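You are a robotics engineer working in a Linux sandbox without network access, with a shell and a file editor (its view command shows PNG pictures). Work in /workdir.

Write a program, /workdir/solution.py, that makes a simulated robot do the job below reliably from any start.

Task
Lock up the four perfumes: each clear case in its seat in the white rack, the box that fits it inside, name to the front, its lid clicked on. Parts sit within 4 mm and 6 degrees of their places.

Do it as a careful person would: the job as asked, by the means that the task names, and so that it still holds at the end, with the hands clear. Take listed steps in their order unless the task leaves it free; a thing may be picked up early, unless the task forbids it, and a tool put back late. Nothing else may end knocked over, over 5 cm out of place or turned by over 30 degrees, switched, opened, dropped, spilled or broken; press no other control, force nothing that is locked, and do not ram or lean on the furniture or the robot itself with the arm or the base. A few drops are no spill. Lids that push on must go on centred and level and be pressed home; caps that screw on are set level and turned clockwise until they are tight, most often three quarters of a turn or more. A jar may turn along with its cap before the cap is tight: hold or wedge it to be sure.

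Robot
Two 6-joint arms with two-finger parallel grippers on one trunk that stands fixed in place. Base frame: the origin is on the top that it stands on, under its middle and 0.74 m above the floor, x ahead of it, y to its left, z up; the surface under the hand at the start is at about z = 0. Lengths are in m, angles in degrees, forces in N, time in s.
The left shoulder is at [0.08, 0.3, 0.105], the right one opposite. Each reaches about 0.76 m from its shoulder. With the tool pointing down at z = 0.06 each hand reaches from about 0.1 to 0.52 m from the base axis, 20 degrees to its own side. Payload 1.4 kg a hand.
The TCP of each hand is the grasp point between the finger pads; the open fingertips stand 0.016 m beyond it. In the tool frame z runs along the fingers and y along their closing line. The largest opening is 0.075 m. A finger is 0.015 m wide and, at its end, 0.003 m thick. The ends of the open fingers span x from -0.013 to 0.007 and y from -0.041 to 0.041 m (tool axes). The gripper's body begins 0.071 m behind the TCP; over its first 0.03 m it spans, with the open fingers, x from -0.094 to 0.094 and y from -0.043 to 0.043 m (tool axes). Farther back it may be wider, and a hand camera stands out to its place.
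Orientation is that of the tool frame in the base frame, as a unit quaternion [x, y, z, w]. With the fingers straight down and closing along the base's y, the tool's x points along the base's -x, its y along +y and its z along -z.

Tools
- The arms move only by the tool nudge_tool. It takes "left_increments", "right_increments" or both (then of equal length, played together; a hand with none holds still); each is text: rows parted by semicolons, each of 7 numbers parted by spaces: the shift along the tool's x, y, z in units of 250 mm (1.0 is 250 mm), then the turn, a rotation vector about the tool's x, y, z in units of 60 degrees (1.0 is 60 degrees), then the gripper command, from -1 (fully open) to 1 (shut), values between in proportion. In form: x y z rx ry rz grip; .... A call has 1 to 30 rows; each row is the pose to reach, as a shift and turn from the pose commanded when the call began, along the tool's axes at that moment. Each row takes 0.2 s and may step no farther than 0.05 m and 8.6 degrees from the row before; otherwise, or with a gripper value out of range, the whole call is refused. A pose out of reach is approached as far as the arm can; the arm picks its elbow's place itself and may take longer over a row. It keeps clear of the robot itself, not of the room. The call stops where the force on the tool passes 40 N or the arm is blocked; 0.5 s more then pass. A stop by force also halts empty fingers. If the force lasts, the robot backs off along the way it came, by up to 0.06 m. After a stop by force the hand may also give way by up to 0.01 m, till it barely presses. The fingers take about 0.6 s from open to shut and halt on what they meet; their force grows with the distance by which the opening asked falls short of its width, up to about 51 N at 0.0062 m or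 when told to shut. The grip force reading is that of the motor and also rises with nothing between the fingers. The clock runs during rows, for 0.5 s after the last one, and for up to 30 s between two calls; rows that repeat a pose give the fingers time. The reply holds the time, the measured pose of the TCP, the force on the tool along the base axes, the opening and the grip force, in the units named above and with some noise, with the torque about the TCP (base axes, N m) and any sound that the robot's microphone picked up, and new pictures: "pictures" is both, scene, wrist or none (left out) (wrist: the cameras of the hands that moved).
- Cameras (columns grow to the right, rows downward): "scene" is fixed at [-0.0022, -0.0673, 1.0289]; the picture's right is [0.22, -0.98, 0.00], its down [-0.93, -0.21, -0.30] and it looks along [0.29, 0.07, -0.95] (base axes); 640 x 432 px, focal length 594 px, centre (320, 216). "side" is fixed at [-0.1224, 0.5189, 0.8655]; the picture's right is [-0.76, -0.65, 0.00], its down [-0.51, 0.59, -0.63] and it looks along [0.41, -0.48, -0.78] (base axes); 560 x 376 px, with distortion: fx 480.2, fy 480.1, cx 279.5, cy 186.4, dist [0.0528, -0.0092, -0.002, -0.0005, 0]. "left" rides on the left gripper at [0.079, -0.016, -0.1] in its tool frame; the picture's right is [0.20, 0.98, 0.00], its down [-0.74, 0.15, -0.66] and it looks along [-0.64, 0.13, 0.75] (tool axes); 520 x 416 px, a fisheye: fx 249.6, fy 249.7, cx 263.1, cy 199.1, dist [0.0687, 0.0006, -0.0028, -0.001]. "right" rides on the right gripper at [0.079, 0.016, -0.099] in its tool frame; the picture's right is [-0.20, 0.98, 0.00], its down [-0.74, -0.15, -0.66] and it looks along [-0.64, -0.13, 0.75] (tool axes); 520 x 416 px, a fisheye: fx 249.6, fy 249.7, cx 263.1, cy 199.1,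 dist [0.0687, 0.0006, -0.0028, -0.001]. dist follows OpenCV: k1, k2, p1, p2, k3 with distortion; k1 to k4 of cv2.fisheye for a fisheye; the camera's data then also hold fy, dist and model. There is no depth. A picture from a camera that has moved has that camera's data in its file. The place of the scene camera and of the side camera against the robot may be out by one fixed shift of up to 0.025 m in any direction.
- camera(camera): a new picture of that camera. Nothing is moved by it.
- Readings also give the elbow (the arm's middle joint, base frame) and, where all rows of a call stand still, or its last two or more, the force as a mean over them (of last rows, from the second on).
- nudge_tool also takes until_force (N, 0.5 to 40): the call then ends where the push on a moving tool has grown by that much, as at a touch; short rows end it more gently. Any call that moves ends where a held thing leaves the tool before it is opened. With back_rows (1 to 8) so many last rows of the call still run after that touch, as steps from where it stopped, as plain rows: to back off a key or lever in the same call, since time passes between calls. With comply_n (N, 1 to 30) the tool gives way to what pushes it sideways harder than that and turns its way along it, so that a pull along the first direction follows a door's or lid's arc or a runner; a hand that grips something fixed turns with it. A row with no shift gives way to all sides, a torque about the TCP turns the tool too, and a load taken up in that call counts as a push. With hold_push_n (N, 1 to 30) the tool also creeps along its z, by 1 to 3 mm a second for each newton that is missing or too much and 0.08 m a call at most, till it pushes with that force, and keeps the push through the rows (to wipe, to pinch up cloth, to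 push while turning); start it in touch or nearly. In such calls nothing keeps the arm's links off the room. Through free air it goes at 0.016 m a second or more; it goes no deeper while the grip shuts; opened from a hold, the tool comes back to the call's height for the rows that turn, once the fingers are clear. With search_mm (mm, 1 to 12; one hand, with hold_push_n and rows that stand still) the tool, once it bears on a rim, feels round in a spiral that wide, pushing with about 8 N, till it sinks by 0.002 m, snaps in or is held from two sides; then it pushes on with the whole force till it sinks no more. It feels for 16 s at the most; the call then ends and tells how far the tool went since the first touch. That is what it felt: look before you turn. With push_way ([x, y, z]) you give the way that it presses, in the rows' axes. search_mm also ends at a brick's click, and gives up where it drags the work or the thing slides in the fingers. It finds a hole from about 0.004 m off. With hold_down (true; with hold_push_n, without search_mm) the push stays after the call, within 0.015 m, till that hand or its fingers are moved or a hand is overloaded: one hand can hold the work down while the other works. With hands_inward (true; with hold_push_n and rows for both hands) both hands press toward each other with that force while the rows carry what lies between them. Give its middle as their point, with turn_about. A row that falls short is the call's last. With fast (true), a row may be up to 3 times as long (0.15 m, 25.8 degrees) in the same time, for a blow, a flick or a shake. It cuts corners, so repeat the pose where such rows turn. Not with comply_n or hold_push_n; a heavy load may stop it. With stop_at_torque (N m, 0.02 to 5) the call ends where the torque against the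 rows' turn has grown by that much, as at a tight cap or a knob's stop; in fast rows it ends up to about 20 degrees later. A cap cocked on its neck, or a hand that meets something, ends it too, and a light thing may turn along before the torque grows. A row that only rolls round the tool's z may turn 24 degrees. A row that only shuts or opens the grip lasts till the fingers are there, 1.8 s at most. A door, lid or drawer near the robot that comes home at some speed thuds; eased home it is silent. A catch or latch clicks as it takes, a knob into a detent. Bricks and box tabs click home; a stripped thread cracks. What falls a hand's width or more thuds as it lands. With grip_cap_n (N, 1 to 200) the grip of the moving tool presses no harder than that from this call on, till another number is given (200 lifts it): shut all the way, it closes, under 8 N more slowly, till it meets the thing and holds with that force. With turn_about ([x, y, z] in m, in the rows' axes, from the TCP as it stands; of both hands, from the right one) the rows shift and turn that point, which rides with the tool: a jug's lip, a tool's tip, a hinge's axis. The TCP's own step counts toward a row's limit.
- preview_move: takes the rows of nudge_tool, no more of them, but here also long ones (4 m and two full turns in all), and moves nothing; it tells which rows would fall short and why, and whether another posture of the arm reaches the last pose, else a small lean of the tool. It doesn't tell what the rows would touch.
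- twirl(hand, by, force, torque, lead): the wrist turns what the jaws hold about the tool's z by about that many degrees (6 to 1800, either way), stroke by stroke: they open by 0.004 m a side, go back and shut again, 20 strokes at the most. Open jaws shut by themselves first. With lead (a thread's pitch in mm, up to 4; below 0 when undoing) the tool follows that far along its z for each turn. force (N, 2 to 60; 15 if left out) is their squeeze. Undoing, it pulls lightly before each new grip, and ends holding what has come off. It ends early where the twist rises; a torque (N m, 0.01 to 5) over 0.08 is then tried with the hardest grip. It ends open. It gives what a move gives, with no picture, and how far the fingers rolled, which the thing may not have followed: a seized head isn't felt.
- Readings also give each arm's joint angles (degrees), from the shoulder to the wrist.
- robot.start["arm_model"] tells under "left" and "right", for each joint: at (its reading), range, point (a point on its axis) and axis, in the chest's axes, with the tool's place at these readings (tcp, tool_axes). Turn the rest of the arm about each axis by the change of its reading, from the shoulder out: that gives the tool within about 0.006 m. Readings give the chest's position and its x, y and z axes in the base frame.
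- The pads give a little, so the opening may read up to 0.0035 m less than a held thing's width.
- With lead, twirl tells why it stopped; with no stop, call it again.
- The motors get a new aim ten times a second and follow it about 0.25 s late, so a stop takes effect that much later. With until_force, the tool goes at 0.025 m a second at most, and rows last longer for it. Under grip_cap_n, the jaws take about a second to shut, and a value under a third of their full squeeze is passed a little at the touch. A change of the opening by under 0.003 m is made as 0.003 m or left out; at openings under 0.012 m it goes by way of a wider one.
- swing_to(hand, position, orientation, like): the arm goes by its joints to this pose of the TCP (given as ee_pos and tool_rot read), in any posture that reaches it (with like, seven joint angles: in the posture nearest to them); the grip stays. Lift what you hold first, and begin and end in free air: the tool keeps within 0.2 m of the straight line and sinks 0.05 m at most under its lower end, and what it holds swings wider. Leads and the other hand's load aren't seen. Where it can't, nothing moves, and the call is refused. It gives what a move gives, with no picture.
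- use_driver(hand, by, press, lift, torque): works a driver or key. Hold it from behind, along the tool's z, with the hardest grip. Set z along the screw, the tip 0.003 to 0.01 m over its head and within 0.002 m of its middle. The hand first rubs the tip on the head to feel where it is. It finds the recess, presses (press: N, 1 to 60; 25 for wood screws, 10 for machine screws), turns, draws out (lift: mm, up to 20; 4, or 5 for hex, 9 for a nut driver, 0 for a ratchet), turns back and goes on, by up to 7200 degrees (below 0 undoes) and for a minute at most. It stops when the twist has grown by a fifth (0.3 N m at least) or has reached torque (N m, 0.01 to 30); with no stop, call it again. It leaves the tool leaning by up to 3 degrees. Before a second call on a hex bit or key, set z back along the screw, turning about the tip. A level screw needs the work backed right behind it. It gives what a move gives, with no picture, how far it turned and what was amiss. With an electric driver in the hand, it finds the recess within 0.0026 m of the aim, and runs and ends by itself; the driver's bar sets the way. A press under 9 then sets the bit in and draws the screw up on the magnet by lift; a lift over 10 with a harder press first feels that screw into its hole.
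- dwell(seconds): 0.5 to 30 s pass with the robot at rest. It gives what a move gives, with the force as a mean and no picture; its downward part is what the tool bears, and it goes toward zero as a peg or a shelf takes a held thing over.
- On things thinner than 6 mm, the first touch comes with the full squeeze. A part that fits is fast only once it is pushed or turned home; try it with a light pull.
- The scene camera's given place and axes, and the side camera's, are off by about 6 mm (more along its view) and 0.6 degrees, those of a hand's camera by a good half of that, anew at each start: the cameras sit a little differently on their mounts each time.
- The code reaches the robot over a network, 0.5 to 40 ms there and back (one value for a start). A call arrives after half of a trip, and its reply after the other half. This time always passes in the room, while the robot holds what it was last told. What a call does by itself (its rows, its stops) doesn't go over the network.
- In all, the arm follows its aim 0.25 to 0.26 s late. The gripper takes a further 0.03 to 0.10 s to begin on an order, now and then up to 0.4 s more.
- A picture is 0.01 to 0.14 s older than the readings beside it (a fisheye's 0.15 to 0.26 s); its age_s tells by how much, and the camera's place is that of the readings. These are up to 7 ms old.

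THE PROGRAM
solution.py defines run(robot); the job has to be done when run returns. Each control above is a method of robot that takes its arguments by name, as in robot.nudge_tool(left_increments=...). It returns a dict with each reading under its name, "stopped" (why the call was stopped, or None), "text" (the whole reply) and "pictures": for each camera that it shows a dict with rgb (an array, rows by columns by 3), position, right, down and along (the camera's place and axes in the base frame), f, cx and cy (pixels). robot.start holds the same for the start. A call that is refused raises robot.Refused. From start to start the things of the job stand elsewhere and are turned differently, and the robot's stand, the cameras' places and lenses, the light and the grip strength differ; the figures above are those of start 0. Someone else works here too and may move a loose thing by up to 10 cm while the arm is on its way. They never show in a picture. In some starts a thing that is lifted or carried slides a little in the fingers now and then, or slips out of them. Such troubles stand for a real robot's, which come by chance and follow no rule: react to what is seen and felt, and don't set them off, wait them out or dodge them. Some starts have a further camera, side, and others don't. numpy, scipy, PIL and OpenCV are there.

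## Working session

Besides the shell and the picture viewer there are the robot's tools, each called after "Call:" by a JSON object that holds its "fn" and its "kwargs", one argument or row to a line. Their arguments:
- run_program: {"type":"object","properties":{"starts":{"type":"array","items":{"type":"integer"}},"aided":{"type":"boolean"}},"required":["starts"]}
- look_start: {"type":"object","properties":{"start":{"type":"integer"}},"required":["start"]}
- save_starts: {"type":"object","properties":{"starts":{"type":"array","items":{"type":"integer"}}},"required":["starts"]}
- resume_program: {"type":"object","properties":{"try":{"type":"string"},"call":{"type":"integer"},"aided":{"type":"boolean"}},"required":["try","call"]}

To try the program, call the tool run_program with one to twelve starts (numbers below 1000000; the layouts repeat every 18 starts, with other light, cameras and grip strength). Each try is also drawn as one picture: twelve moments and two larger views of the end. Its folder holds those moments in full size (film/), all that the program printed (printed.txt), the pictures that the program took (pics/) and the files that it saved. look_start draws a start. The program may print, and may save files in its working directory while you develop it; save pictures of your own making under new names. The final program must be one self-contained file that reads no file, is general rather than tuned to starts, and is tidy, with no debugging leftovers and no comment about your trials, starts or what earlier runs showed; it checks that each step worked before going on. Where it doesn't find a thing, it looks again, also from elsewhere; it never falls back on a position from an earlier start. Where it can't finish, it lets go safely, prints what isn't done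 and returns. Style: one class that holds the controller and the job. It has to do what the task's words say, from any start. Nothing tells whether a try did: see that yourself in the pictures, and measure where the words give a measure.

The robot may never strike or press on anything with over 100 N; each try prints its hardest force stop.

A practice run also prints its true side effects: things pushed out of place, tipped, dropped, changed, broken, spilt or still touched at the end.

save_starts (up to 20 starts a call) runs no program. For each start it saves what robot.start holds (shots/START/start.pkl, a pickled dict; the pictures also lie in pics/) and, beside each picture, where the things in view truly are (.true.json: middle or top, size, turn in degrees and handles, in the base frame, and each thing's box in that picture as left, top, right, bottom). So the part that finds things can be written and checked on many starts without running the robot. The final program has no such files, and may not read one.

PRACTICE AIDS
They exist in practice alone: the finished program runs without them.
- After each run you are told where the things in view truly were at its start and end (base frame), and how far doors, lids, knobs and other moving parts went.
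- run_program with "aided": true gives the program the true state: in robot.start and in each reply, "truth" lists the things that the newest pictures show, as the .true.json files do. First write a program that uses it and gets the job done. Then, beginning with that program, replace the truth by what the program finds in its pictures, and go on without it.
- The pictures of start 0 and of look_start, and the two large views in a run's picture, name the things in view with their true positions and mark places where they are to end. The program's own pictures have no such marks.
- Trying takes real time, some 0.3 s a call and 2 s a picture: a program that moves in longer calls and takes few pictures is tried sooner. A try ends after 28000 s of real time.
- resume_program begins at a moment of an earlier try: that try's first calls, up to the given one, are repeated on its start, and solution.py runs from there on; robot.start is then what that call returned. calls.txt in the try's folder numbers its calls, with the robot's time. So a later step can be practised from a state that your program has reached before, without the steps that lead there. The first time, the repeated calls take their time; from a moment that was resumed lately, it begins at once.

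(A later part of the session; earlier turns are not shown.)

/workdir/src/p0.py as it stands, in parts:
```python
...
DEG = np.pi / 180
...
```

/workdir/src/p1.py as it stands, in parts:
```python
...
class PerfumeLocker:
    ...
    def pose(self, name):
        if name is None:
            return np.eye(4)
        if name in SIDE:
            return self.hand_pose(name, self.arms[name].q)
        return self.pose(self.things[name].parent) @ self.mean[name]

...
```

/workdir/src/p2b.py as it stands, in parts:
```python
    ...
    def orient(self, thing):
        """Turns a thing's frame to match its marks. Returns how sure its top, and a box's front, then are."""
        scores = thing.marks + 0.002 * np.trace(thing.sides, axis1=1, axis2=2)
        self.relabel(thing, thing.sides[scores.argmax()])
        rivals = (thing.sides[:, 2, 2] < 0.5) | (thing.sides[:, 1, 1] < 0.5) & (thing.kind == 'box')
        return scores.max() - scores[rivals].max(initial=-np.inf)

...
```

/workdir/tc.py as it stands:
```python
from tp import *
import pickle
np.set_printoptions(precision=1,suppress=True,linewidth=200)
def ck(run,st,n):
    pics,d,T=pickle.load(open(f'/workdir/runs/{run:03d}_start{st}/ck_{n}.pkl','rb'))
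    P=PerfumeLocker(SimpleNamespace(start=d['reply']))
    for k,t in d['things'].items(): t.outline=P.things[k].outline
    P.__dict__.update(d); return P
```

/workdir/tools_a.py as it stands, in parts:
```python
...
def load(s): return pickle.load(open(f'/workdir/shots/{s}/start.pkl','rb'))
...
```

View /workdir/runs/013_start2/film.png

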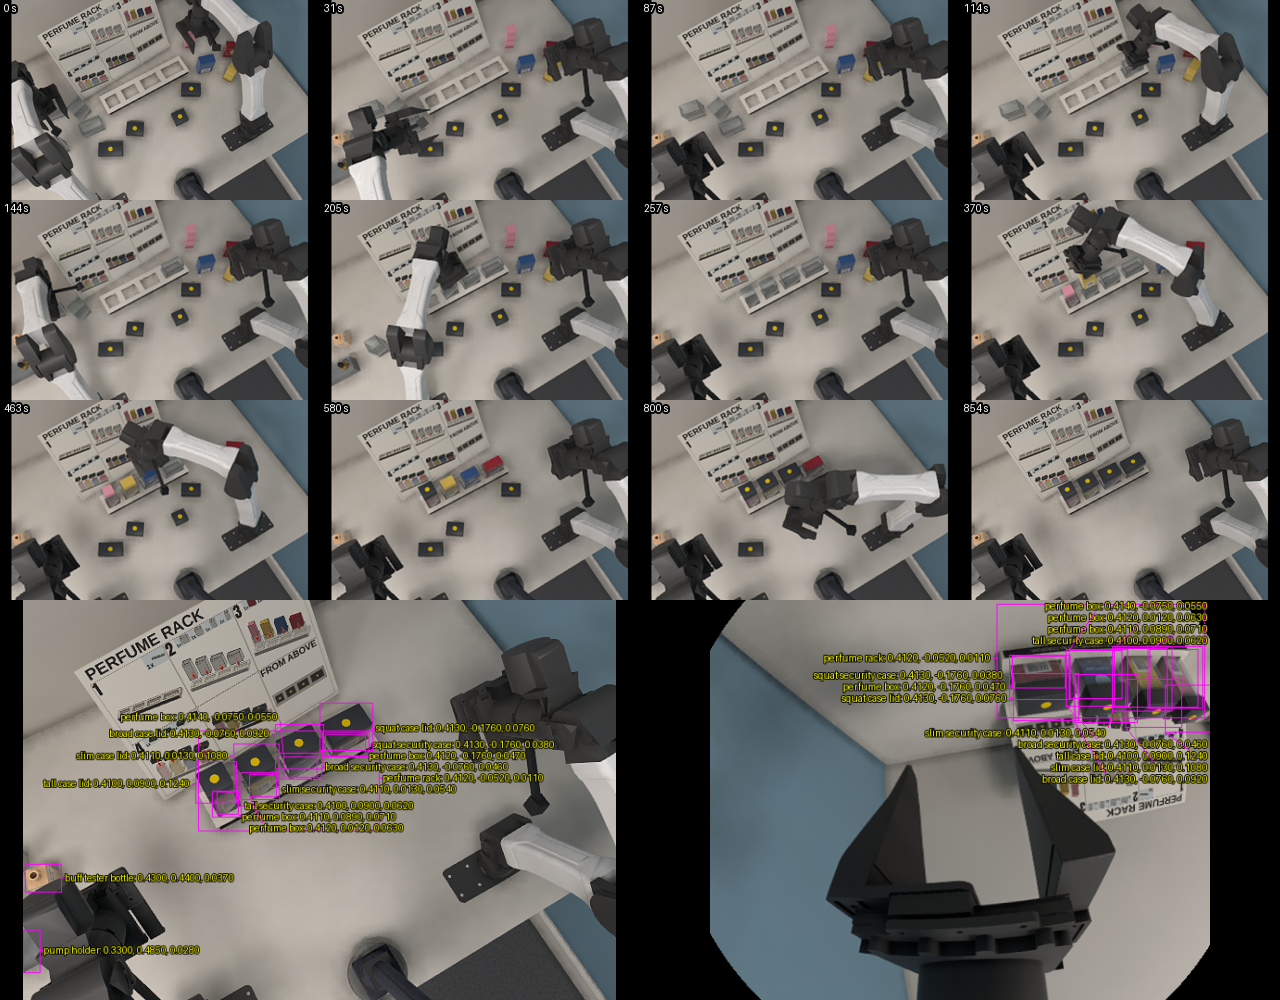

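```bash
cd /workdir && cut -c1-170 runs/013_start2/dbg.txt | grep -v "moved F" | head -150
```

```text
[30 73s] SURVEY missing [] marks [np.float64(0.8), np.float64(0.7), np.float64(8.1), np.float64(1.3)]
[30 73s] PLAN squat case right w43 t35 half1 at [341.1 195.    0. ] up1.0 
[33 93s]  pic 13 r rack:100/43 *sqc:87/200 d[ 2.8 -1.  -0.   0.2 -0.7  0.8]
[35 98s]  grip 42.5 f29.2 centre 0.0
[37 100s]  pic 14 r rack:100/26 *sqc:83/121 d[ 1.9  0.1  0.8  0.4 -0.7  0.2]
[39 106s]  pic 15 r rack:81/172 *sqc:93/119 d[-0.1 -0.   0.1  0.1 -0.  -0.1] EST[-4.1  2.1 36.8] TRUE[-3.4  1.9 37. ] y0 t4/0
[43 117s]  settle [-0.3  3.4] -> [ 0.1  0.2 -0.4  0.4  0.8] n 3 h 9.7
[44 117s]  pic 16 r rack:82/185 *sqc:77/127 d[ 0.2  0.1 -0.2  0.1  0.   0. ] EST[-0.7  1.2 22.8] TRUE[ 1.5 -0.2 24. ] y1 t2/0
[45 120s]  settle [ 0.3 -0.4] -> [ 0.3  0.1 -0.2  0.3  0.6] n 1 h 10.5
[50 128s]  pic 17 r rack:86/221 *sqc:98/132 d[ 0.8  0.3 -0.8  0.  -0.1 -0.3] EST[-1.2  0.1 -0. ] TRUE[-0.5 -1.2  0. ] y-1 t0/0
[50 128s] PLAN broad case left w43 t25 half0 at [467.  296.7   0. ] up1.0 
[54 141s]  pic 18 l *brc:83/173 d[-1.5  7.2 -4.3  0.9 -0.3  0.2]
[56 146s]  grip 42.5 f27.4 centre 0.0
[58 148s]  pic 19 l *brc:88/114 d[ 0.8  3.  -0.8 -0.4 -0.3 -0.1]
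[61 162s]  pic 20 l rack:70/118 *brc:84/127 d[ 0.1  0.8 -4.2  0.3  0.  -0. ] EST[-1.6  3.9 30.6] TRUE[-1.4  4.6 30. ] y0 t2/0
[65 172s]  settle [-3.3  0.4] -> [ 0.2 -0.1 -0.2 -0.5 -1.1] n 3 h 7.1
[66 172s]  pic 21 l rack:84/125 *brc:78/125 d[-0.1  0.2 -0.   0.1  0.  -0. ] EST[ 0.7  0.4 20.4] TRUE[ 0.5 -0.4 21. ] y-2 t1/0
[68 178s]  settle [ 0.7 -0.1] -> [-0.   0.2 -0.2 -0.3 -0.7] n 2 h 9.6
[73 186s]  pic 22 l rack:79/144 *brc:96/120 d[-0.5 -0.1 -0.9  0.  -0.1  0.1] EST[-0.7  0.3 -0. ] TRUE[-0.5  0.6  0. ] y0 t0/0
[73 186s] PLAN slim case left w43 t20 half1 at [416.9 208.3   0. ] up1.0 
[76 192s]  pic 23 l rack:97/76 *slc:91/176 d[-0.5  0.5 -1.1 -0.  -0.2 -0.2]
[78 197s]  grip 42.5 f26.3 centre 2.0
[80 198s]  pic 24 l rack:98/62 *slc:90/120 d[-0.5 -1.4 -0.7  0.4  0.2  0. ]
[82 202s]  pic 25 l rack:74/155 *slc:83/131 d[ -0.5  -0.7 -10.   -0.5   0.4   0.2] EST[ 1.3  1.2 23.9] TRUE[ 0.5  1.1 24. ] y-1 t4/0
[86 214s]  settle [2.9 2.7] -> [ 0.2 -0.5 -0.2  0.1 -0.4] n 3 h 11.0
[87 214s]  pic 26 l rack:83/162 *slc:73/133 d[ 0.  -0.  -0.  -0.  -0.  -0.1] EST[ 0.6  0.7 24.5] TRUE[ 0.5  1.1 25. ] y-1 t2/0
[87 214s]  settle [-0.1 -0.4] -> [-0.1 -0.4 -0.2  0.  -0.5] n 0 h 10.4
[92 222s]  pic 27 l rack:79/187 *slc:95/122 d[-0.2  1.2 -0.2  0.   0.1  0.2] EST[-0.  -0.4 -0. ] TRUE[ 0.5  0.1 -0. ] y-1 t0/0
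[92 222s] PLAN tall case left w43 t20 half0 at [326.5 329.4   0. ] up1.0 
[95 228s]  pic 28 l rack:100/116 *tac:77/170 d[ 2.7 -2.2 -1.9 -0.2  0.2  0.8]
[97 233s]  grip 44.4 f28.5 centre 3.0
[99 235s]  pic 29 l rack:100/92 *tac:94/119 d[ 1.1  2.5  1.4 -0.1 -0.3  0.2]
[101 238s]  pic 30 l rack:87/201 *tac:85/120 d[-0.1  0.2  0.1 -0.1  0.1 -0.1] EST[-3.8 -0.9 33.4] TRUE[-3.5 -0.5 34. ] y0 t2/0
[103 244s]  settle [ 0.6 -1.3] -> [ 0.6  0.1  0.1  0.2 -0.6] n 1 h 11.4
[104 244s]  pic 31 l rack:87/210 *tac:93/116 d[ 0.   0.1  0.   0.  -0.   0. ] EST[ 0.3  0.3 25.9] TRUE[ 0.5  1.5 26. ] y-1 t2/0
[104 244s]  settle [-0.1  0.1] -> [-0.1  0.1  0.1  0.2 -0.6] n 0 h 11.9
[109 252s]  pic 32 l rack:92/271 *tac:91/117 d[-0.2 -0.1  0.6 -0.1  0.1  0.3] EST[-0.1 -0.3 -0. ] TRUE[-0.5  0.5  0. ] y-1 t0/0
[109 252s] PLAN tall box right w34 t20 half0 at [ 473.2 -305.9    0. ] up1.0 stand [130.  10.] up1
[113 262s]  pic 33 r *tab:100/92 d[-1.  -0.1 -0.4  0.1  0.3  0.6]
[115 268s]  grip 34.0 f16.8 centre -0.0
[117 270s]  pic 34 r *tab:91/68 d[-1.2  2.2  0.7  0.9 -0.1  0.1]
[120 282s]  pic 35 r *tab:100/69 d[-2.5 -2.1 -3.7 -0.9  1.7 -0.2]
[123 288s] PLAN tall box left w36 t30 half0 at [130.  10.   0.] up1.0 
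[128 304s]  pic 36 l rack:88/154 *tab:98/55 d[ 2.7 -4.2  1.  -0.   0.  -0.1]
[130 310s]  grip 36.3 f17.2 centre 3.5
[132 312s]  pic 37 l rack:91/99 *tab:97/41 d[-2.3 -0.8  0.8 -0.4  1.3 -0.1]
[135 320s]  pic 38 l rack:93/33 tac:87/48 *tab:95/41 d[-0.1 -0.1 -0.  -0.1 -0.  -0.2] EST[ -1.7  -3.1 124. ] TRUE[ -1.  -2. 124.] y0 t3/0
[139 331s]  settle [2.3 5.5] -> [-0.3  0.4 -0.3  0.1  1.4] n 3 h 9.0
[140 331s]  pic 39 l rack:95/70 tac:79/54 *tab:100/41 d[-0.   0.1  0.  -0.   0.  -0.1] EST[ -1.   -2.  113.4] TRUE[ -0.  -1. 113.] y2 t2/0
[140 331s]  settle [-0.2  0.1] -> [-0.2  0.1 -0.2  0.1  1.5] n 0 h 9.4
[145 340s]  pic 40 l rack:74/179 tac:82/73 *tab:81/44 d[-0.5 -0.3 -0.1  0.   0.  -0.1] EST[ 0.7  0.2 -0. ] TRUE[ 1.  1. -0.] y-1 t0/0
[145 340s] PLAN slim box right w34 t40 half0 at [ 266.4 -370.1    0. ] up1.0 
[149 350s]  pic 41 r *slb:100/53 d[ 0.5  0.5  0.6 -0.  -0.4  0.2]
[151 356s]  grip 33.7 f17.4 centre -0.8
[153 358s]  pic 42 r *slb:100/57 d[ 0.9 -0.6  0.6 -0.8 -0.5 -0.1]
[156 368s]  pic 43 r rack:89/19 slc:78/33 *slb:98/53 d[-0.   0.   0.1 -0.   0.1  0.2] EST[  5.8  -1.9 104.9] TRUE[  4.  -2. 104.] y1 t2/0
[160 379s]  settle [-3.  -0.7] -> [ 0.  -0.3 -0.1 -0.5  1. ] n 3 h 9.6
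[161 379s]  pic 44 r rack:100/17 slc:81/33 *slb:98/54 d[-0.   0.1  0.   0.   0.   0.1] EST[ 1.8 -2.1 98.2] TRUE[-0. -2. 97.] y2 t1/0
[163 386s]  settle [-0.7  0.9] -> [ 0.4 -0.4 -0.3 -0.6  0.9] n 2 h 10.5
[168 395s]  pic 45 r rack:67/53 slc:80/83 *slb:83/78 d[-1.4 -0.4  1.1 -0.  -0.1 -0.9] EST[ 0.4  0.6 -0. ] TRUE[1. 1. 0.] y-1 t0/0
[168 395s] PLAN broad box right w34 t15 half0 at [ 344.3 -299.1    0. ] up1.0 stand [ 230. -390.] up1
[171 400s]  pic 46 r rack:82/138 brc:86/108 *brb:84/52 d[-0.7 -0.6  0.4 -0.1  0.1 -0.1]
[173 406s]  grip 33.7 f17.2 centre -0.7
[175 408s]  pic 47 r rack:57/38! brc:83/60 *brb:100/31 d[ 6.1 -1.8 -3.4 -0.4 -1.7  0.3]
[178 418s]  pic 48 r *brb:100/35 d[-0.  -0.3 -0.1 -0.2  0.3 -0.2]
[181 424s] PLAN broad box right w60 t20 half0 at [ 230. -390.    0.] up1.0 
[184 431s]  pic 49 r rack:95/224 brc:63/111! *brb:97/88 d[-6.6  2.4  0.3  0.1 -0.   1.6]
[186 437s]  grip 59.9 f17.4 centre -1.6
[188 439s]  pic 50 r rack:93/228 brc:63/111! *brb:100/60 d[-1.9  0.4  0.3  0.4  0.4  0.2]
[190 444s]  pic 51 r rack:87/189 brc:95/73 *brb:96/59 d[ 0.1 -0.2  0.1 -0.5 -0.1 -0.1] EST[ 5.8 -4.5 89.8] TRUE[ 5.9 -5.1 90. ] y0 t1/0
[192 449s]  settle [2.4 0.9] -> [ 0.6 -0.  -0.1  0.6 -0.6] n 1 h 10.8
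[193 449s]  pic 52 r rack:86/179 brc:89/67 *brb:94/59 d[ 0.   0.2 -0.2  0.3 -0.1  0.1] EST[ 2.1 -0.8 82.6] TRUE[ 2. -1. 83.] y-1 t2/0
[194 452s]  settle [1.4 0.2] -> [ 0.6  0.1  0.1  0.6 -1. ] n 1 h 11.1
[199 461s]  pic 53 r rack:90/254 brc:83/66 *brb:86/67 d[-1.4 -0.5  1.   0.2  0.1 -0.3] EST[-1.7 -1.7 -0. ] TRUE[-2.  0.  0.] y-1 t0/0
[199 461s] PLAN squat box right w34 t20 half0 at [ 346.  -438.7    0. ] up1.0 
[203 471s]  pic 54 r *sqb:100/86 d[ 1.   0.3  0.6  0.1  0.2 -0.2]
[205 477s]  grip 33.7 f17.7 centre -0.6
[207 479s]  pic 55 r *sqb:94/52 d[ 0.1  0.5  0.2 -0.   0.1  0. ]
[210 492s]  pic 56 r rack:84/46 sqc:85/61 *sqb:100/31 d[ 0.2 -0.1 -0.2  0.  -0.4  0.1] EST[ 1.2 -1.3 73.5] TRUE[ 1. -1. 73.] y1 t3/0
[214 503s]  settle [-4.1  4.3] -> [-0.6 -0.2 -0.2  0.1 -0.1] n 3 h 9.2
[215 503s]  pic 57 r rack:89/47 sqc:86/79 *sqb:100/31 d[ 0.1 -0.  -0.1  0.  -0.1  0.1] EST[ 0.  -0.1 65.6] TRUE[ 0.  0. 66.] y1 t2/0
[215 503s]  settle [ 0.  -0.3] -> [ 0.  -0.3 -0.2  0.  -0.1] n 0 h 9.6
[220 512s]  pic 58 r rack:75/115 sqc:66/80 *sqb:100/40 d[ 0.4  0.4 -0.   0.  -0.   0.2] EST[-0.5 -0.6 -0. ] TRUE[0. 0. 0.] y0 t0/0
[220 512s] PLAN tall lid left w49 t25 half0 at [ 213.6 -105.9    0. ] up1.0 
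[224 525s]  pic 59 l rack:94/101 *tal:98/74 d[-1.5  1.   0.7  0.1  0.1 -0.2]
[226 530s]  grip 48.8 f33.5 centre 2.9
[228 531s]  pic 60 l rack:90/102 *tal:97/39 d[-1.2 -0.9  0.4 -0.  -0.2  0.2]
[230 537s]  pic 61 l rack:93/31 tac:90/70 *tal:97/39 d[-0.  -0.1  0.  -0.1  0.1  0.1] EST[ 0.8 -5.8 41.8] TRUE[ 1. -6. 42.] y-1 t5/0
[234 548s]  settle [0.4 3.2] -> [-0.3 -0.1 -0.  -0.4  1. ] n 3 h 21.9
[235 548s]  pic 62 l rack:100/41 tac:78/61 *tal:97/39 d[ 0. -0. -0. -0. -0.  0.] EST[-0.9 -1.6 28. ] TRUE[-1. -2. 28.] y0 t3/0
[239 559s]  settle [ 0.2 -0.7] -> [-0.2  0.1  0.1 -0.4  1.2] n 4 h 25.0
[242 568s]  push [ 0  0 -8] rel [-1.  -0.1 -0.   0.7 -0.6  1.1] clicked False
[243 570s]  NOTE ['heard: snap']
[244 571s]  push [  0   0 -16] rel [-1.1 -1.9 -0.9  0.4 -0.7  1.1] clicked True
[246 575s] PLAN slim lid right w49 t25 half0 at [257.1  61.7   0. ] up1.0 
[250 586s]  pic 63 r rack:89/103 slc:78/23 *sll:98/80 d[-0.1  1.6  0.2  0.2  0.2  0.1]
[252 591s]  grip 48.8 f34.2 centre -0.3
[254 593s]  pic 64 r rack:88/87 slc:58/46! *sll:95/44 d[-0.   0.2 -0.4 -0.2  0.5  0.6]
[256 598s]  pic 65 r rack:72/22! slc:76/51 *sll:90/44 d[-0.2  0.1  0.   0.1  0.1  0.1] EST[-1.3 -5.4 40.9] TRUE[-1.1 -5.  41. ] y0 t5/0
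[259 605s]  settle [-0.2  5.7] -> [ 0.1  0.1 -0.7  0.5  0.1] n 2 h 24.6
[260 605s]  pic 66 r rack:76/21! slc:83/43 *sll:84/45 d[-0.2  0.1  0.  -0.   0.   0.1] EST[ 1.1 -1.7 31.2] TRUE[ 1. -1. 31.] y0 t4/0
[261 608s]  settle [-0.4  0.1] -> [-0.4  0.1 -0.7  0.6  0.2] n 1 h 24.8
[264 616s]  push [ 0  0 -8] rel [-0.4  0.5  1.1 -0.2  1.   0.3] clicked False
[265 618s]  NOTE ['heard: snap']
[266 620s]  push [  0   0 -16] rel [-0.1  0.6  0.1 -0.1  0.9  0.3] clicked True
[268 623s] PLAN broad lid right w49 t15 half1 at [ 287.7 -201.4    0. ] up1.0 
[271 629s]  pic 67 r rack:93/118 brc:68/41! *brl:97/86 d[-0.8 -0.2 -0.2 -0.1  0.1 -0. ]
[273 634s]  grip 48.8 f33.8 centre -0.1
[275 636s]  pic 68 r rack:81/66 brc:16/18! *brl:83/48 d[ 0.4 -0.3 -0.5  0.2  0.2 -0.7]
[277 640s]  pic 69 r rack:84/33 brc:36/38! *brl:89/48 d[-0.1 -0.  -0.  -0.1  0.2  0. ] EST[ 3.  -0.5 40. ] TRUE[ 4.  -0.1 41. ] y-2 t5/0
[281 651s]  settle [-4.5  2.5] -> [-0.   0.1 -0.  -0.7  0.6] n 3 h 24.8
[282 651s]  pic 70 r rack:84/33 brc:50/52! *brl:78/47 d[ 0.1 -0.1  0.  -0.1  0.  -0.1] EST[-0.  -0.8 31. ] TRUE[ 2. -0. 32.] y-1 t4/0
[283 654s]  settle [ 0.5 -0. ] -> [-0.1  0.1 -0.1 -0.7 -0.2] n 1 h 24.5
[286 662s]  push [ 0  0 -8] rel [ 1.3 -0.4  4.8  0.2 -0.8 -0.2] clicked False
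[287 662s]  pic 71 r rack:73/23! brc:63/36! *brl:85/48 d[ 0.1 -0.   0.3 -0.1 -0.4 -0. ] EST[-1.2  0.7  5.2] TRUE[1. 1. 6.] y-2 t1/0
[289 664s]  pic 72 r rack:78/33 brc:46/52! *brl:76/47! d[-0.  0.  0.  0.  0.  0.] EST[-0.9 -0.4 29.2] TRUE[ 2. -0. 29.] y-2 t4/0
[289 664s] TROUBLE broad lid Trouble('it is not where it should be')
[289 664s]  REPLAN broad lid right w49 t15 half0 at [398.5 -79.8 106.7] up1.0 stand [ 400. -400.] up1
[291 673s]  pic 73 r *brl:87/48 d[-0.2  0.1 -0.4 -0.  -0.3  0.1]
[294 679s] PLAN broad lid right w49 t10 half1 at [ 400. -400.    0.] up1.0 
[297 682s]  pic 74 r rack:70/24! *brl:97/86 d[-0.   1.9  0.4 -0.  -0.   1.2]
[299 686s]  grip 48.8 f34.2 centre -0.4
[301 688s]  pic 75 r *brl:90/51 d[ 0.3  0.3  0.4 -0.3 -0.1  0.3]
[303 695s]  pic 76 r rack:93/31 brc:22/35! *brl:80/51 d[-0.1  0.1  0.2  0.3  0.5 -0.1] EST[ 0.9  0.1 40.1] TRUE[ 3.   0.9 41. ] y-3 t5/0
[306 703s]  settle [-3.9  4.1] -> [ 0.2 -0.   0.1 -0.4  0.1] n 2 h 24.9
[307 703s]  pic 77 r rack:93/30 brc:36/33! *brl:78/51 d[-0.  -0.1 -0.3 -0.1  0.4 -0.1] EST[-0.3 -1.1 31.1] TRUE[ 2. -0. 32.] y-3 t4/0
[308 706s]  settle [0.7 0.3] -> [ 0.1 -0.1 -0.1 -0.   0. ] n 1 h 24.6
[311 714s]  push [ 0  0 -8] rel [ 1.1 -0.9 10.7 -0.6 -0.5  0. ] clicked False
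[312 714s]  pic 78 r rack:89/29 brc:58/41! *brl:86/50 d[ 0.5 -0.4  0.6  0.  -1.1 -0.6] EST[-1.3  1.6 11.4] TRUE[ 2.  2. 12.] y-3 t1/0
[314 716s]  pic 79 r rack:90/30 brc:60/48! *brl:84/51 d[-0.2  0.  -0.5 -0.1  0.6  0.1] EST[-0.7  0.9 28.9] TRUE[ 2.  2. 30.] y-3 t4/0
[319 729s]  settle [-3.   2.5] -> [-0.6  0.1  0.1 -0.1  0.2] n 4 h 24.5
[320 729s]  pic 80 r rack:80/31 brc:52/48! *brl:92/51 d[-0.1  0.  -0.2 -0.   0.2  0.1] EST[ 1.  -0.6 30.4] TRUE[ 4.  -0.1 32. ] y-2 t4/0
[322 736s]  settle [-0.7 -0.1] -> [ 0.   0.3  0.2 -0.1  0.4] n 2 h 23.3
[325 743s]  push [ 0  0 -8] rel [ 0.8 -0.2 11.  -0.4 -0.6  0.4] clicked False
[326 743s]  pic 81 r rack:93/30 brc:55/40! *brl:84/50 d[ 0.2 -0.1  0.4  0.  -0.5 -0.1] EST[-1.2  0.4 11. ] TRUE[ 2.  1. 12.] y-2 t1/0
[328 746s]  pic 82 r rack:87/32 brc:59/49! *brl:90/51 d[-0.1  0.  -0.4 -0.   0.3  0. ] EST[-0.8 -0.  28. ] TRUE[ 2.  1. 30.] y-2 t3/0
[332 756s]  settle [0.6 1. ] -> [-0.6  0.2 -0.   0.3  0.1] n 3 h 24.4
[333 756s]  pic 83 r rack:90/32 brc:29/31! *brl:88/51 d[-0.1  0.  -0.2 -0.   0.3  0.1] EST[ 2.2 -0.7 31.1] TRUE[ 5.  -0.1 33. ] y-2 t4/0
[333 756s]  settle [-0.4 -0. ] -> [-0.4 -0.  -0.   0.6  0. ] n 0 h 24.6
[336 764s]  push [ 0  0 -8] rel [-0.8  0.1 11.  -0.4 -0.   0. ] clicked False
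[337 764s]  pic 84 r rack:89/29 brc:68/38! *brl:84/50 d[ 0.2 -0.   0.5  0.  -0.5 -0.1] EST[ 0.4  0.2 11.1] TRUE[ 3.   0.9 13. ] y-2 t1/0
[339 766s]  pic 85 r rack:81/32 brc:43/48! *brl:90/51 d[-0.1  0.  -0.4 -0.   0.3  0.1] EST[ 0.6 -0.3 28.4] TRUE[ 3.  -0.1 30. ] y-2 t3/0
[343 777s]  settle [-1.9 -1.1] -> [-0.3 -0.4 -0.1 -0.7  0. ] n 3 h 23.9
[344 777s]  pic 86 r rack:90/30 brc:44/34! *brl:78/51 d[-0.1  0.  -0.2 -0.   0.3  0.1] EST[-1.1 -0.7 30.4] TRUE[ 2. -0. 32.] y-2 t4/0
[344 777s]  settle [-0.1 -0. ] -> [-0.1 -0.  -0.1 -0.4  0.1] n 0 h 23.8
[347 785s]  push [ 0  0 -8] rel [ 1.6 -0.1 -1.3  0.7  0.1  0.1] clicked False
[348 788s]  NOTE ['heard: snap']
[349 789s]  push [  0   0 -16] rel [ 1.8 -0.5 -2.9  0.7  0.2  0.1] clicked True
[351 792s] PLAN squat lid right w49 t30 half0 at [233.4 173.4   0. ] up1.0 
[355 804s]  pic 87 r rack:76/86 *sql:98/92 d[ 0.7  1.3  0.1  0.3 -0.1  0.3]
```

```bash
cd /workdir && export OMP_NUM_THREADS=1 OPENBLAS_NUM_THREADS=1 && diff <(sed -n '/def mark_score/,/def read_survey/p' src/p2b.py) <(grep -A48 'def mark' src_v1/p2b.py) ; cat t30.py
```

```text
1,28c1,14
<     def mark_score(self, thing, picture, pose):
<         """How well a thing's marks show if it has this pose in the camera's frame; 1 is a clear view.
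< 
<         A lid has a yellow dot on its top, a box has a disc on its front and a label on its back.
<         """
<         (w, d, h), score, camera = thing.size, 0, self.camera_pose(picture)
< 
<         def patch(face, across, up):
<             """The colours on a face's grid of points, where they show, and how good the view is."""
<             across, up = np.meshgrid(across, up)
<             points = apply(pose @ face, np.dstack([across, 0 * up, up]))
<             pixels, middle = self.project(picture, points), points.mean((0, 1))
<             shown = self.lookup(picture.free, pixels) & self.unhidden(camera[:3, 3], apply(camera, points), thing)
<             view = np.clip((unit(middle) @ (pose @ face)[:3, 1] - 0.15) / 0.4, 0, 1) * min(0.3 / np.linalg.norm(middle), 1)
<             return self.lookup(picture.rgb, pixels), shown.all(1), view
< 
<         if thing.kind == 'lid':
<             colours, shown, view = patch(shift(0, 0, h) @ turn(0, -np.pi / 2), [-0.003, 0.003], [-0.003, 0.003])
<             red, _, blue = colours.mean((0, 1))
<             score = (1 if red > 1.6 * blue else -1) * shown.all() * view
<         elif thing.kind == 'box':
<             across = np.array([-0.4, -0.36, -0.12, -0.04, 0.04, 0.12, 0.36, 0.4]) * w
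<             for half, (low, high) in enumerate(((DISC * h - 0.22 * w, DISC * h + 0.22 * w), np.multiply(LABEL, h))):
<                 colours, shown, view = patch(turn(2, half * np.pi) @ shift(0, -d / 2, 0), across, np.arange(low, high, 0.002))
<                 middle, left, right = (np.log(part.mean(1)) for part in (colours[:, 2:6], colours[:, :2], colours[:, 6:]))
<                 change = np.minimum(np.linalg.norm(middle - left, axis=1), np.linalg.norm(middle - right, axis=1))
<                 marked = change ** 2 / (change ** 2 + (0.65 * BOX_COLOURS[thing.index][1]) ** 2) - 0.4
<                 score += (marked * shown).sum() / 5 * view
---
>     def mark_score(self, box, picture, pose):
>         """How well the disc on a box's front and the label on its back show, if it has this pose in the camera's frame."""
>         (w, d, h), score, camera = box.size, 0, self.camera_pose(picture)
>         for half, (low, high) in enumerate(((DISC * h - 0.22 * w, DISC * h + 0.22 * w), np.multiply(LABEL, h))):
>             face = pose @ turn(2, half * np.pi) @ shift(0, -d / 2, 0)
>             across, up = np.meshgrid(np.array([-0.4, -0.36, -0.12, -0.04, 0.04, 0.12, 0.36, 0.4]) * w, np.arange(low, high, 0.002))
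>             points = apply(face, np.dstack([across, 0 * up, up]))
>             pixels = self.project(picture, points)
>             colours, view = self.lookup(picture.rgb, pixels), unit(points.mean((0, 1))) @ face[:3, 1]
>             middle = np.log(colours[:, 2:6].mean(1))
>             change = np.minimum(*(np.linalg.norm(middle - np.log(flank.mean(1)), axis=1) for flank in (colours[:, :2], colours[:, 6:])))
>             shown = self.lookup(picture.free, pixels) & self.unhidden(camera[:3, 3], apply(camera, points), box)
>             marked = (change ** 2 / (change ** 2 + (0.65 * BOX_COLOURS[box.index][1]) ** 2) - 0.4) * shown.all(1)
>             score += marked.sum() / 5 * np.clip((view - 0.15) / 0.4, 0, 1) * min(0.3 / np.linalg.norm(face[:3, 3]), 1)
31,36c17,22
<     def orient(self, thing):
<         """Turns a thing's frame to match its marks. Returns how sure its top, and a box's front, then are."""
<         scores = thing.marks + 0.002 * np.trace(thing.sides, axis1=1, axis2=2)
<         self.relabel(thing, thing.sides[scores.argmax()])
<         rivals = (thing.sides[:, 2, 2] < 0.5) | (thing.sides[:, 1, 1] < 0.5) & (thing.kind == 'box')
<         return scores.max() - scores[rivals].max(initial=-np.inf)
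---
>     def orient(self, box):
>         """Turns a box's frame to match its print. Returns how sure that is; 1 is a clear view of the front."""
>         scores = box.marks + 0.3 * (self.pose(box.name) @ box.sides)[:, 2, 2]
>         self.relabel(box, box.sides[scores.argmax()])
>         self.dbg=scores
>         return np.diff(np.sort(scores))[-1]
38a25,39
>         """Finds everything in pictures from all over the table."""
>         for hand in SIDE:
>             if not self.find_rack([p for p in pictures if p.hand == hand]):
>                 return
>         for kind, hands, area in (('rack', SIDE, None), ('lid', SIDE, (0.06, 0.42, -0.42, 0.42)),
>                                   ('box', ['right'], (0.1, 0.66, -0.52, 0)), ('case', ['left'], (0.1, 0.66, 0, 0.56))):
>             missing = [t for t in self.things.values() if t.kind == kind and not t.found]
>             self.find(missing, [p for p in pictures if p.hand in hands], area)
>             for picture in pictures:
>                 self.recall(picture)
>                 self.track(picture)
>         x, y = self.pose('rack')[:2, 3]
>         score, pose = self.candidates(self.things['leaflet'], pictures[:2] + pictures[6:8], (x + 0.16, x + 0.28, y - 0.1, y + 0.13), np.eye(4), 2)[0]
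>         self.reset('leaflet', None, pose, np.zeros(6))
>         self.dbg=score
from ts import *
def cen(P,n): return P.pose(n)@shift(0,0,P.things[n].size[2]/2)
for st in (2,15):
    L=rlog(9,st); TR0=tmap(L[0][2]['truth'])
    for k in sorted(states(9,st)):
        P,p,slack=at(9,st,k); n=list(slack)[0]
        if n not in p.truth: print(k,'no truth'); continue
        fits=P.track(p,slack); R=tpose(TR0['rack']); tr=(inv(R)@np.r_[p.truth[n]['centre'],1])[:3]; est=(inv(P.pose('rack'))@cen(P,n))[:3,3]
        out=''
        if fits.get('rack') is not None and fits.get(n) is not None: out=((inv(fits['rack'].pose)@fits[n].pose@shift(0,0,P.things[n].size[2]/2))[:3,3]-tr)*1000
        print(st,k,n,P.things[n].parent,'true',(tr-[(-.1425,-.0655,.0235,.1245)[P.things[n].index],0,P.things[n].size[2]/2+.022])*1000,'err',(est-tr)*1000,'pic only',out,'tilt',p.truth[n]['tilt'],'rack' in p.used)
```

```bash
cd /workdir && export OMP_NUM_THREADS=1 OPENBLAS_NUM_THREADS=1 && ls runs/013_start2/ck* runs/013_start15/ck* | tr '\n' ' '; cat > t35.py <<'E'
from tc import *
import glob
for st in (2,15):
  for n in sorted(int(f.split('_')[-1][:-4]) for f in glob.glob(f'runs/013_start{st}/ck_*.pkl'))[:13]:
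    P=ck(13,st,n); T=pickle.load(open(f'runs/013_start{st}/ck_{n}.pkl','rb'))[2]; out=''
    for k,t in P.things.items():
        if t.kind=='box': m=P.orient(t); p=P.pose(k); out+=' %s %.1f e%d'%(k[:2],m,(np.arctan2(p[1,0],p[0,0])/DEG-T[k]['yaw']+180)%360-180)
    out+=' | '+' '.join('%d'%(np.arctan2(P.pose(k)[1,0],P.pose(k)[0,0])/DEG) for k,t in P.things.items() if t.kind=='case')
    print(st,n,out)
E
python3 t35.py; cut -c1-170 runs/013_start15/dbg.txt | grep -v "moved F" | sed -n '/PLAN tall lid/,$p' | uniq | head -120
```

```text
runs/013_start15/ck_100.pkl runs/013_start15/ck_121.pkl runs/013_start15/ck_135.pkl runs/013_start15/ck_155.pkl runs/013_start15/ck_168.pkl runs/013_start15/ck_189.pkl runs/013_start15/ck_202.pkl runs/013_start15/ck_223.pkl runs/013_start15/ck_236.pkl runs/013_start15/ck_258.pkl runs/013_start15/ck_262.pkl runs/013_start15/ck_273.pkl runs/013_start15/ck_296.pkl runs/013_start15/ck_30.pkl runs/013_start15/ck_318.pkl runs/013_start15/ck_329.pkl runs/013_start15/ck_334.pkl runs/013_start15/ck_339.pkl runs/013_start15/ck_381.pkl runs/013_start15/ck_425.pkl runs/013_start15/ck_430.pkl runs/013_start15/ck_58.pkl runs/013_start15/ck_78.pkl runs/013_start2/ck_109.pkl runs/013_start2/ck_123.pkl runs/013_start2/ck_145.pkl runs/013_start2/ck_168.pkl runs/013_start2/ck_181.pkl runs/013_start2/ck_199.pkl runs/013_start2/ck_220.pkl runs/013_start2/ck_246.pkl runs/013_start2/ck_268.pkl runs/013_start2/ck_289.pkl runs/013_start2/ck_294.pkl runs/013_start2/ck_30.pkl runs/013_start2/ck_351.pkl runs/013_start2/ck_50.pkl runs/013_start2/ck_73.pkl runs/013_start2/ck_92.pkl 2 30  ta 0.8 e0 sl 0.8 e0 br 8.1 e0 sq 1.3 e0 | 4 105 81 83
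2 50  ta 0.8 e-1 sl 0.8 e0 br 8.1 e-1 sq 1.3 e0 | 4 106 81 89
2 73  ta 1.3 e-1 sl 0.8 e0 br 8.1 e-1 sq 1.3 e0 | 2 106 -89 90
2 92  ta 3.9 e-1 sl 1.1 e0 br 8.1 e-1 sq 1.3 e0 | 2 90 -89 90
2 109  ta 3.9 e-1 sl 1.1 e0 br 8.1 e-1 sq 1.3 e0 | 90 90 -89 90
2 123  ta 3.9 e0 sl 1.1 e0 br 8.1 e-1 sq 1.9 e0 | 90 90 -89 90
2 145  ta 11.9 e1 sl 1.1 e0 br 10.6 e-1 sq 1.9 e0 | 90 90 -89 90
2 168  ta 11.9 e1 sl 1.1 e0 br 11.4 e-1 sq 1.9 e0 | 90 90 -89 90
2 181  ta 11.9 e1 sl 1.1 e0 br 11.4 e0 sq 3.6 e0 | 90 90 -89 90
2 199  ta 12.4 e0 sl 2.9 e0 br 19.0 e0 sq 3.6 e0 | 89 90 -90 90
2 220  ta 12.4 e0 sl 2.9 e0 br 19.0 e0 sq 3.6 e0 | 89 90 -91 90
2 246  ta 12.4 e0 sl 2.9 e0 br 19.6 e0 sq 4.4 e0 | 89 90 -91 90
2 268  ta 12.4 e-1 sl 3.9 e0 br 19.6 e-1 sq 4.4 e0 | 89 90 -91 90
15 30  ta 3.0 e0 sl 0.9 e0 br 4.1 e0 sq 1.4 e0 | 98 29 116 84
15 58  ta 3.0 e0 sl 0.9 e0 br 4.1 e0 sq 4.0 e0 | 98 30 116 -99
15 78  ta 4.3 e0 sl 0.9 e0 br 4.1 e0 sq 4.0 e0 | 98 30 80 -99
15 100  ta 6.0 e0 sl 0.9 e0 br 4.1 e0 sq 4.0 e0 | 98 -99 80 -99
15 121  ta 6.0 e0 sl 0.9 e0 br 4.1 e0 sq 4.0 e0 | 80 -99 80 -99
15 135  ta 14.2 e0 sl 0.9 e0 br 4.1 e0 sq 4.2 e0 | 80 -99 80 -99
15 155  ta 20.9 e0 sl 1.9 e0 br 4.6 e0 sq 6.9 e0 | 80 -99 80 -99
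15 168  ta 21.7 e0 sl 6.2 e0 br 4.6 e0 sq 6.9 e0 | 80 -99 80 -99
15 189  ta 22.2 e0 sl 14.2 e0 br 4.7 e0 sq 12.0 e0 | 80 -100 80 -99
15 202  ta 22.2 e0 sl 14.2 e0 br 4.7 e0 sq 15.3 e0 | 80 -100 80 -99
15 223  ta 23.5 e0 sl 17.3 e0 br 15.6 e0 sq 19.2 e0 | 80 -100 80 -99
15 236  ta 23.5 e0 sl 17.3 e0 br 15.6 e0 sq 19.2 e0 | 80 -100 80 -99
15 258  ta 23.5 e0 sl 17.3 e0 br 15.6 e0 sq 19.2 e0 | 80 -100 79 -99
[258 605s] PLAN tall lid left w51 t15 half0 at [294.5  10.5   0. ] up1.0 
[262 616s]  pic 66 l rack:83/126 tac:88/26 *tal:55/74! d[-0.8  1.  -0.1 -0.   0.1 -0.2]
[262 616s] TROUBLE tall lid Trouble('it is not where it should be')
[262 616s] SEARCH tall lid [294.6  10.5   0. ]
[266 622s]  view 67 left [180.9  74.  273.5]
[269 630s]  view 68 right [ 196.9 -217.5  223.4]
[273 641s]  view 69 left [357.7 245.6 210.2]
[273 641s]  pic 69 l *tal:100/55 d[ 0.2  1.  -2.9  0.3 -0.7  6.4]
[273 641s]  pic 69 r *tal:85/74 d[ 2.4 -1.6 -0.7  0.  -0.1 -0.4]
[273 641s]  pic 69 l tac:83/12! *tal:100/55 d[ 1.1 -0.7 -0.3 -0.  -0.1  0.1]
[273 641s]  FOUND tall lid [296.2  10.9  14.5] up1.0 done False TRUE [0.286, 0.013, 0.015] 0
[273 641s] PLAN tall lid left w51 t25 half1 at [296.2  10.9   0. ] up1.0 
[276 648s]  pic 70 l rack:91/102 *tal:100/74 d[ 1.   1.4 -0.  -0.  -0.1  1.1]
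[278 652s]  grip 50.7 f35.7 centre 0.7
[280 654s]  pic 71 l rack:94/78 *tal:95/40 d[-0.2 -0.2  0.1 -0.4  0.4  0. ]
[282 660s]  pic 72 l rack:64/48! tac:77/79 *tal:90/40 d[ 0.1 -0.3  0.  -0.2  0.1 -0.1] EST[ 0.5 -7.5 39.4] TRUE[ 0.2 -7.1 38. ] y0 t5/0
[286 671s]  settle [ 0.  -1.9] -> [-0.1  0.1  0.1  0.2  0.3] n 3 h 24.2
[287 671s]  pic 73 l rack:70/47 tac:81/77 *tal:85/42 d[ 0.  -0.1  0.1 -0.  -0.  -0.2] EST[ 0.4 -2.9 30.7] TRUE[ 0.3 -2.  30. ] y1 t4/0
[289 677s]  settle [ 0.5 -0.1] -> [ 0.1 -0.1 -0.   0.3 -0.7] n 2 h 24.8
[292 685s]  push [ 0  0 -8] rel [ 0.1 -0.3  1.4 -0.9  0.3 -0.7] clicked False
[293 687s]  NOTE ['heard: snap']
[294 688s]  push [  0   0 -16] rel [ 0.9 -0.4  0.1 -1.1  0.3 -0.8] clicked True
[296 692s] PLAN slim lid right w49 t40 half1 at [282.2 105.4   0. ] up1.0 
[300 702s]  pic 74 r rack:96/95 slc:85/20 *sll:82/80 d[ 0.2  0.2 -0.2  0.2 -0.2  0. ]
[302 707s]  grip 48.7 f35.3 centre 1.0
[304 709s]  pic 75 r rack:97/107 slc:70/50 *sll:100/31 d[ 0.3  0.2 -0.3  0.2 -0.1 -0.5]
[306 713s]  pic 76 r slc:71/59 rack:61/18! *sll:86/29 d[-0.  -0.  -0.  -0.   0.1 -0. ] EST[ 1.8 -2.9 44.6] TRUE[ 0.3 -2.  44. ] y0 t4/0
[309 722s]  settle [-1.7  2.1] -> [ 0.1 -0.  -0.3 -0.1 -0. ] n 2 h 28.2
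[310 722s]  pic 77 r slc:83/60 rack:45/20! *sll:92/27 d[-0.   0.  -0.1 -0.   0.1  0.1] EST[ 1.2 -1.4 35.1] TRUE[ 0.2 -1.  34. ] y0 t3/0
[310 722s]  settle [-0.2  0.1] -> [-0.2  0.1 -0.2 -0.  -0.1] n 0 h 28.6
[313 729s]  push [ 0  0 -8] rel [-1.5  1.1  2.1  0.   0.7 -0. ] clicked False
[314 729s]  pic 78 r slc:94/18 *sll:100/27 d[ 0.   0.1  0.5  0.1 -0.7  0.1] EST[ 1.  -0.7  2.1] TRUE[0. 0. 1.] y0 t1/0
[315 732s]  NOTE ['heard: snap']
[316 733s]  push [ 0  0 -8] rel [-0.3  0.3  1.   0.  -0.2  0.1] clicked True
[318 736s] PLAN broad lid right w49 t25 half0 at [210.5 -57.1   0. ] up1.0 
[321 743s]  pic 79 r rack:95/164 brc:34/44! *brl:98/86 d[ 0.6  1.  -0.7  0.2  0.  -0.1]
[323 748s]  grip 48.7 f34.5 centre 1.1
[325 749s]  pic 80 r rack:97/172 brc:45/40! *brl:93/44 d[ 0.1  0.3  0.5 -0.   0.4  0.8]
[327 754s]  pic 81 r rack:68/25! brc:76/64 *brl:79/44 d[-0.1  0.  -0.1  0.2  0.1  0. ] EST[ 0.7 -3.  40.4] TRUE[ 0.3 -2.  40. ] y0 t4/0
[328 756s]  settle [-0.2  0.2] -> [-0.2  0.2 -0.2  0.1  0.2] n 0 h 24.6
[329 756s]  pic 82 r rack:57/26! brc:81/58 *brl:72/48! d[ 0.  0. -0.  0. -0.  0.] EST[ 0.8 -0.8 31.1] TRUE[ 0.  0. 31.] y-1 t4/0
[329 756s] TROUBLE broad lid Trouble('it is not where it should be')
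[329 756s] TROUBLE broad lid Trouble('it is out of reach')
[329 756s] PLAN squat lid right w49 t35 half1 at [224.3 201.6   0. ] up1.0 
[332 792s]  pic 83 r rack:84/85 brl:24/81! *sql:100/22 d[-0.  -0.2 -0.2  0.2 -0.2 -0.2]
[334 796s] TROUBLE squat lid Trouble('it slipped out of the fingers')
[334 796s] PLAN squat lid left w49 t30 half1 at [224.  201.7   0. ] up1.0 
[339 813s]  pic 84 l rack:95/109 *sql:0/92! d[ 1.  -0.2 -0.4  0.1  0.  -0. ]
[339 813s] TROUBLE squat lid Trouble('it is not where it should be')
[339 813s] SEARCH squat lid [224.  201.7   0. ]
[343 827s]  view 85 right [174.1   1.5 250.4]
[345 830s]  view 86 right [ 46.4 146.5 234.7]
[348 841s]  view 87 left [120.1 318.2 246.3]
[352 854s]  view 88 right [339.6  57.4 287.2]
[356 867s]  view 89 left [228.6 376.9 242.2]
[360 881s]  view 90 right [353.8  33.1 218.8]
[365 898s]  view 91 left [315.3 304.3 223.7]
[369 912s]  view 92 right [298.5  40.2 218.1]
[372 922s]  view 93 right [ 14.1 135.9 262.3]
[375 935s]  view 94 left [347.1 393.3 193.2]
[378 944s]  view 95 left [176.3 317.9 257. ]
[381 957s]  view 96 left [266.1 148.2 231.1]
[381 957s] TROUBLE squat lid Trouble('the squat lid is not to be found')
[381 957s] SEARCH squat lid [224.  201.7   0. ]
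[386 976s]  view 97 right [189.1   0.3 229.1]
[389 984s]  view 98 left [ 70.1 238.6 246.4]
[393 995s]  view 99 right [366.9 -28.1 255.2]
[395 1002s]  view 100 right [ 68.6  16.  204.6]
[398 1013s]  view 101 left [140.3 297.  244. ]
[400 1019s]  view 102 left [ 40.2 213.9 228.7]
[402 1026s]  view 103 left [185.9 274.1 264.5]
[405 1037s]  view 104 right [200.8  97.2 286.9]
[409 1050s]  view 105 left [372.4 274.9 239.3]
[411 1059s]  view 106 left [292.9 405.2 209.7]
[413 1064s]  view 107 left [ 98.1 330.6 253.2]
[416 1073s]  view 108 left [262.6 191.8 199.2]
[416 1073s]  pic 108 r *sql:52/48! d[-0.  0.  0.  0.  0.  0.]
[416 1073s]  pic 108 l sqc:83/12! *sql:56/69! d[ 0.4 -0.  -1.   0.1  0.   0.1]
[416 1073s]  pic 108 r *sql:80/52 d[-0.6 -0.4 -0.5 -0.4 -0.1 -0. ]
[416 1073s]  pic 108 r *sql:45/33! d[0. 0. 0. 0. 0. 0.]
[416 1073s]  pic 108 l  d[0. 0. 0. 0. 0. 0.]
[416 1073s]  pic 108 l *sql:52/80! d[0. 0. 0. 0. 0. 0.]
[416 1073s]  pic 108 l *sql:62/35! d[ 0.  0. -0.  0.  0.  0.]
[416 1073s]  pic 108 r *sql:95/24 d[-0.6 -0.1 -0.5 -0.4 -0.1 -0. ]
[416 1073s]  pic 108 l  d[ 0.1 -0.8 -0.9  0.  -0.1  0. ]
[416 1073s]  pic 108 l  d[ 0.  0. -0.  0.  0.  0.]
[416 1073s]  pic 108 l  d[ 0. -0.  0.  0.  0.  0.]
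[416 1073s]  pic 108 l  d[0. 0. 0. 0. 0. 0.]
[419 1090s]  view 109 left [305.7 235.4 191.6]
[419 1090s]  pic 109 l *sql:67/52! d[0. 0. 0. 0. 0. 0.]
[421 1092s]  view 110 left [339.5 239.4 204.7]
[421 1092s]  pic 110 l *sql:72/80! d[ 0. -0.  0.  0.  0.  0.]
[423 1095s]  view 111 left [350.2 242.9 183.8]
[423 1095s]  pic 111 l *sql:56/80! d[0. 0. 0. 0. 0. 0.]
[425 1097s]  view 112 left [367.8 321.6 211.8]
[425 1097s]  pic 112 l *sql:40/80! d[0. 0. 0. 0. 0. 0.]
[425 1097s]  FOUND squat lid [338.4 539.2  43.5] up0.0 done False TRUE [0.213, -0.295, 0.253] 6
[427 1099s]  view 113 left [312.4 255.7 196.9]
[427 1099s]  pic 113 l *sql:80/52 d[ 1.2 -0.8 -3.  -0.8  0.2 -0. ]
[427 1099s] PLAN squat lid left w29 t100 half0 at [338.5 522.7  43.5] up0.0 stand [249.6 245.5] up0
[430 1109s]  pic 114 l rack:91/37 *sql:31/47! d[-0.1 -0.  -0.1 -0.   0.1 -0. ]
[430 1109s] TROUBLE squat lid Trouble('it is not where it should be')
[430 1109s] SEARCH squat lid [338.5 522.7  43.5]
[434 1115s]  view 115 left [193.8 408.2 248.8]
[437 1123s]  view 116 left [401.4 362.2 262. ]
[439 1126s]  view 117 left [275.2 217.2 222.8]
[442 1136s]  view 118 left [129.3 534.7 220.6]
[444 1138s]  view 119 left [165.1 498.8 276.7]
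[447 1151s]  view 120 left [395.1 470.9 279.2]
[450 1162s]  view 121 left [136.4 179.8 198.4]
[452 1166s]  view 122 left [344.6 166.2 210. ]
[454 1171s]  view 123 left [250.9 351.6 266.9]
[457 1185s]  view 124 left [114.7 509.7 203.4]
[460 1196s]  view 125 right [187.   29.1 190.7]
[463 1207s]  view 126 left [386.5 503.8 224.6]
[463 1207s] TROUBLE squat lid Trouble('the squat lid is not to be found')
```

```bash
cd /workdir && export OMP_NUM_THREADS=1 OPENBLAS_NUM_THREADS=1 && cat ts2.py && python3 ts2.py 13 2 69 70 72 77 62 66
```

```text
from ts import *
# zoomed crop around the slack thing: raw | with fits
run,st=int(sys.argv[1]),int(sys.argv[2]); ims=[]; sc=4
for k in map(int,sys.argv[3:]):
    P,p,slack=at(run,st,k); fits=P.track(p,slack); raw=canvas(p,sc,False); im=raw.copy()
    for n,f in fits.items():
        if f is not None: drawfit(im,f,sc)
    f=fits[list(slack)[0]]; c=f.edges.pixels.mean(0) if f is not None else np.array([260,208])
    x=int(np.clip(c[0]-110,0,300))*sc; y=int(np.clip(c[1]-110,0,196))*sc
    ims+=[raw[y:y+220*sc,x:x+220*sc],im[y:y+220*sc,x:x+220*sc]]
    print(k,{n:(round(f.quality,2),f.count) for n,f in fits.items() if f is not None})
mosaic('m0',ims,2)
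69 {'squat lid': (np.float64(1.0), 70), 'tall lid': (np.float64(1.0), 38), 'rack': (np.float64(0.85), 33), 'broad box': (np.float64(0.95), 19), 'broad case': (np.float64(0.37), 38), 'squat box': (np.float64(1.0), 13), 'slim lid': (np.float64(0.8), 15), 'broad lid': (np.float64(0.9), 48)}
70 {'squat lid': (np.float64(1.0), 66), 'tall lid': (np.float64(0.84), 37), 'rack': (np.float64(0.85), 33), 'slim lid': (np.float64(0.7), 30), 'broad case': (np.float64(0.5), 52), 'broad box': (np.float64(0.94), 18), 'squat box': (np.float64(1.0), 13), 'broad lid': (np.float64(0.79), 47)}
72 {'squat lid': (np.float64(1.0), 66), 'tall lid': (np.float64(0.94), 35), 'rack': (np.float64(0.79), 33), 'slim lid': (np.float64(0.73), 30), 'broad case': (np.float64(0.46), 52), 'broad box': (np.float64(1.0), 18), 'squat box': (np.float64(1.0), 13), 'broad lid': (np.float64(0.77), 47)}
77 {'squat lid': (np.float64(1.0), 62), 'tall lid': (np.float64(0.81), 37), 'slim lid': (np.float64(0.74), 31), 'rack': (np.float64(0.93), 30), 'broad box': (np.float64(0.94), 17), 'broad case': (np.float64(0.36), 33), 'squat box': (np.float64(1.0), 13), 'broad lid': (np.float64(0.78), 51)}
62 {'slim lid': (np.float64(0.89), 73), 'broad lid': (np.float64(1.0), 32), 'rack': (np.float64(1.0), 41), 'tall box': (np.float64(0.96), 26), 'tall case': (np.float64(0.79), 61), 'squat box': (np.float64(1.0), 15), 'tall lid': (np.float64(0.97), 39)}
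66 {'squat lid': (np.float64(1.0), 92), 'slim box': (np.float64(0.88), 17), 'rack': (np.float64(0.76), 21), 'slim case': (np.float64(0.84), 43), 'tall lid': (np.float64(0.71), 17), 'broad box': (np.float64(1.0), 13), 'slim lid': (np.float64(0.84), 45)}
```

```bash
cd /workdir && export OMP_NUM_THREADS=1 OPENBLAS_NUM_THREADS=1 && python3 ts2.py 13 2 70 66 >/dev/null
```

```text
(no output)
```

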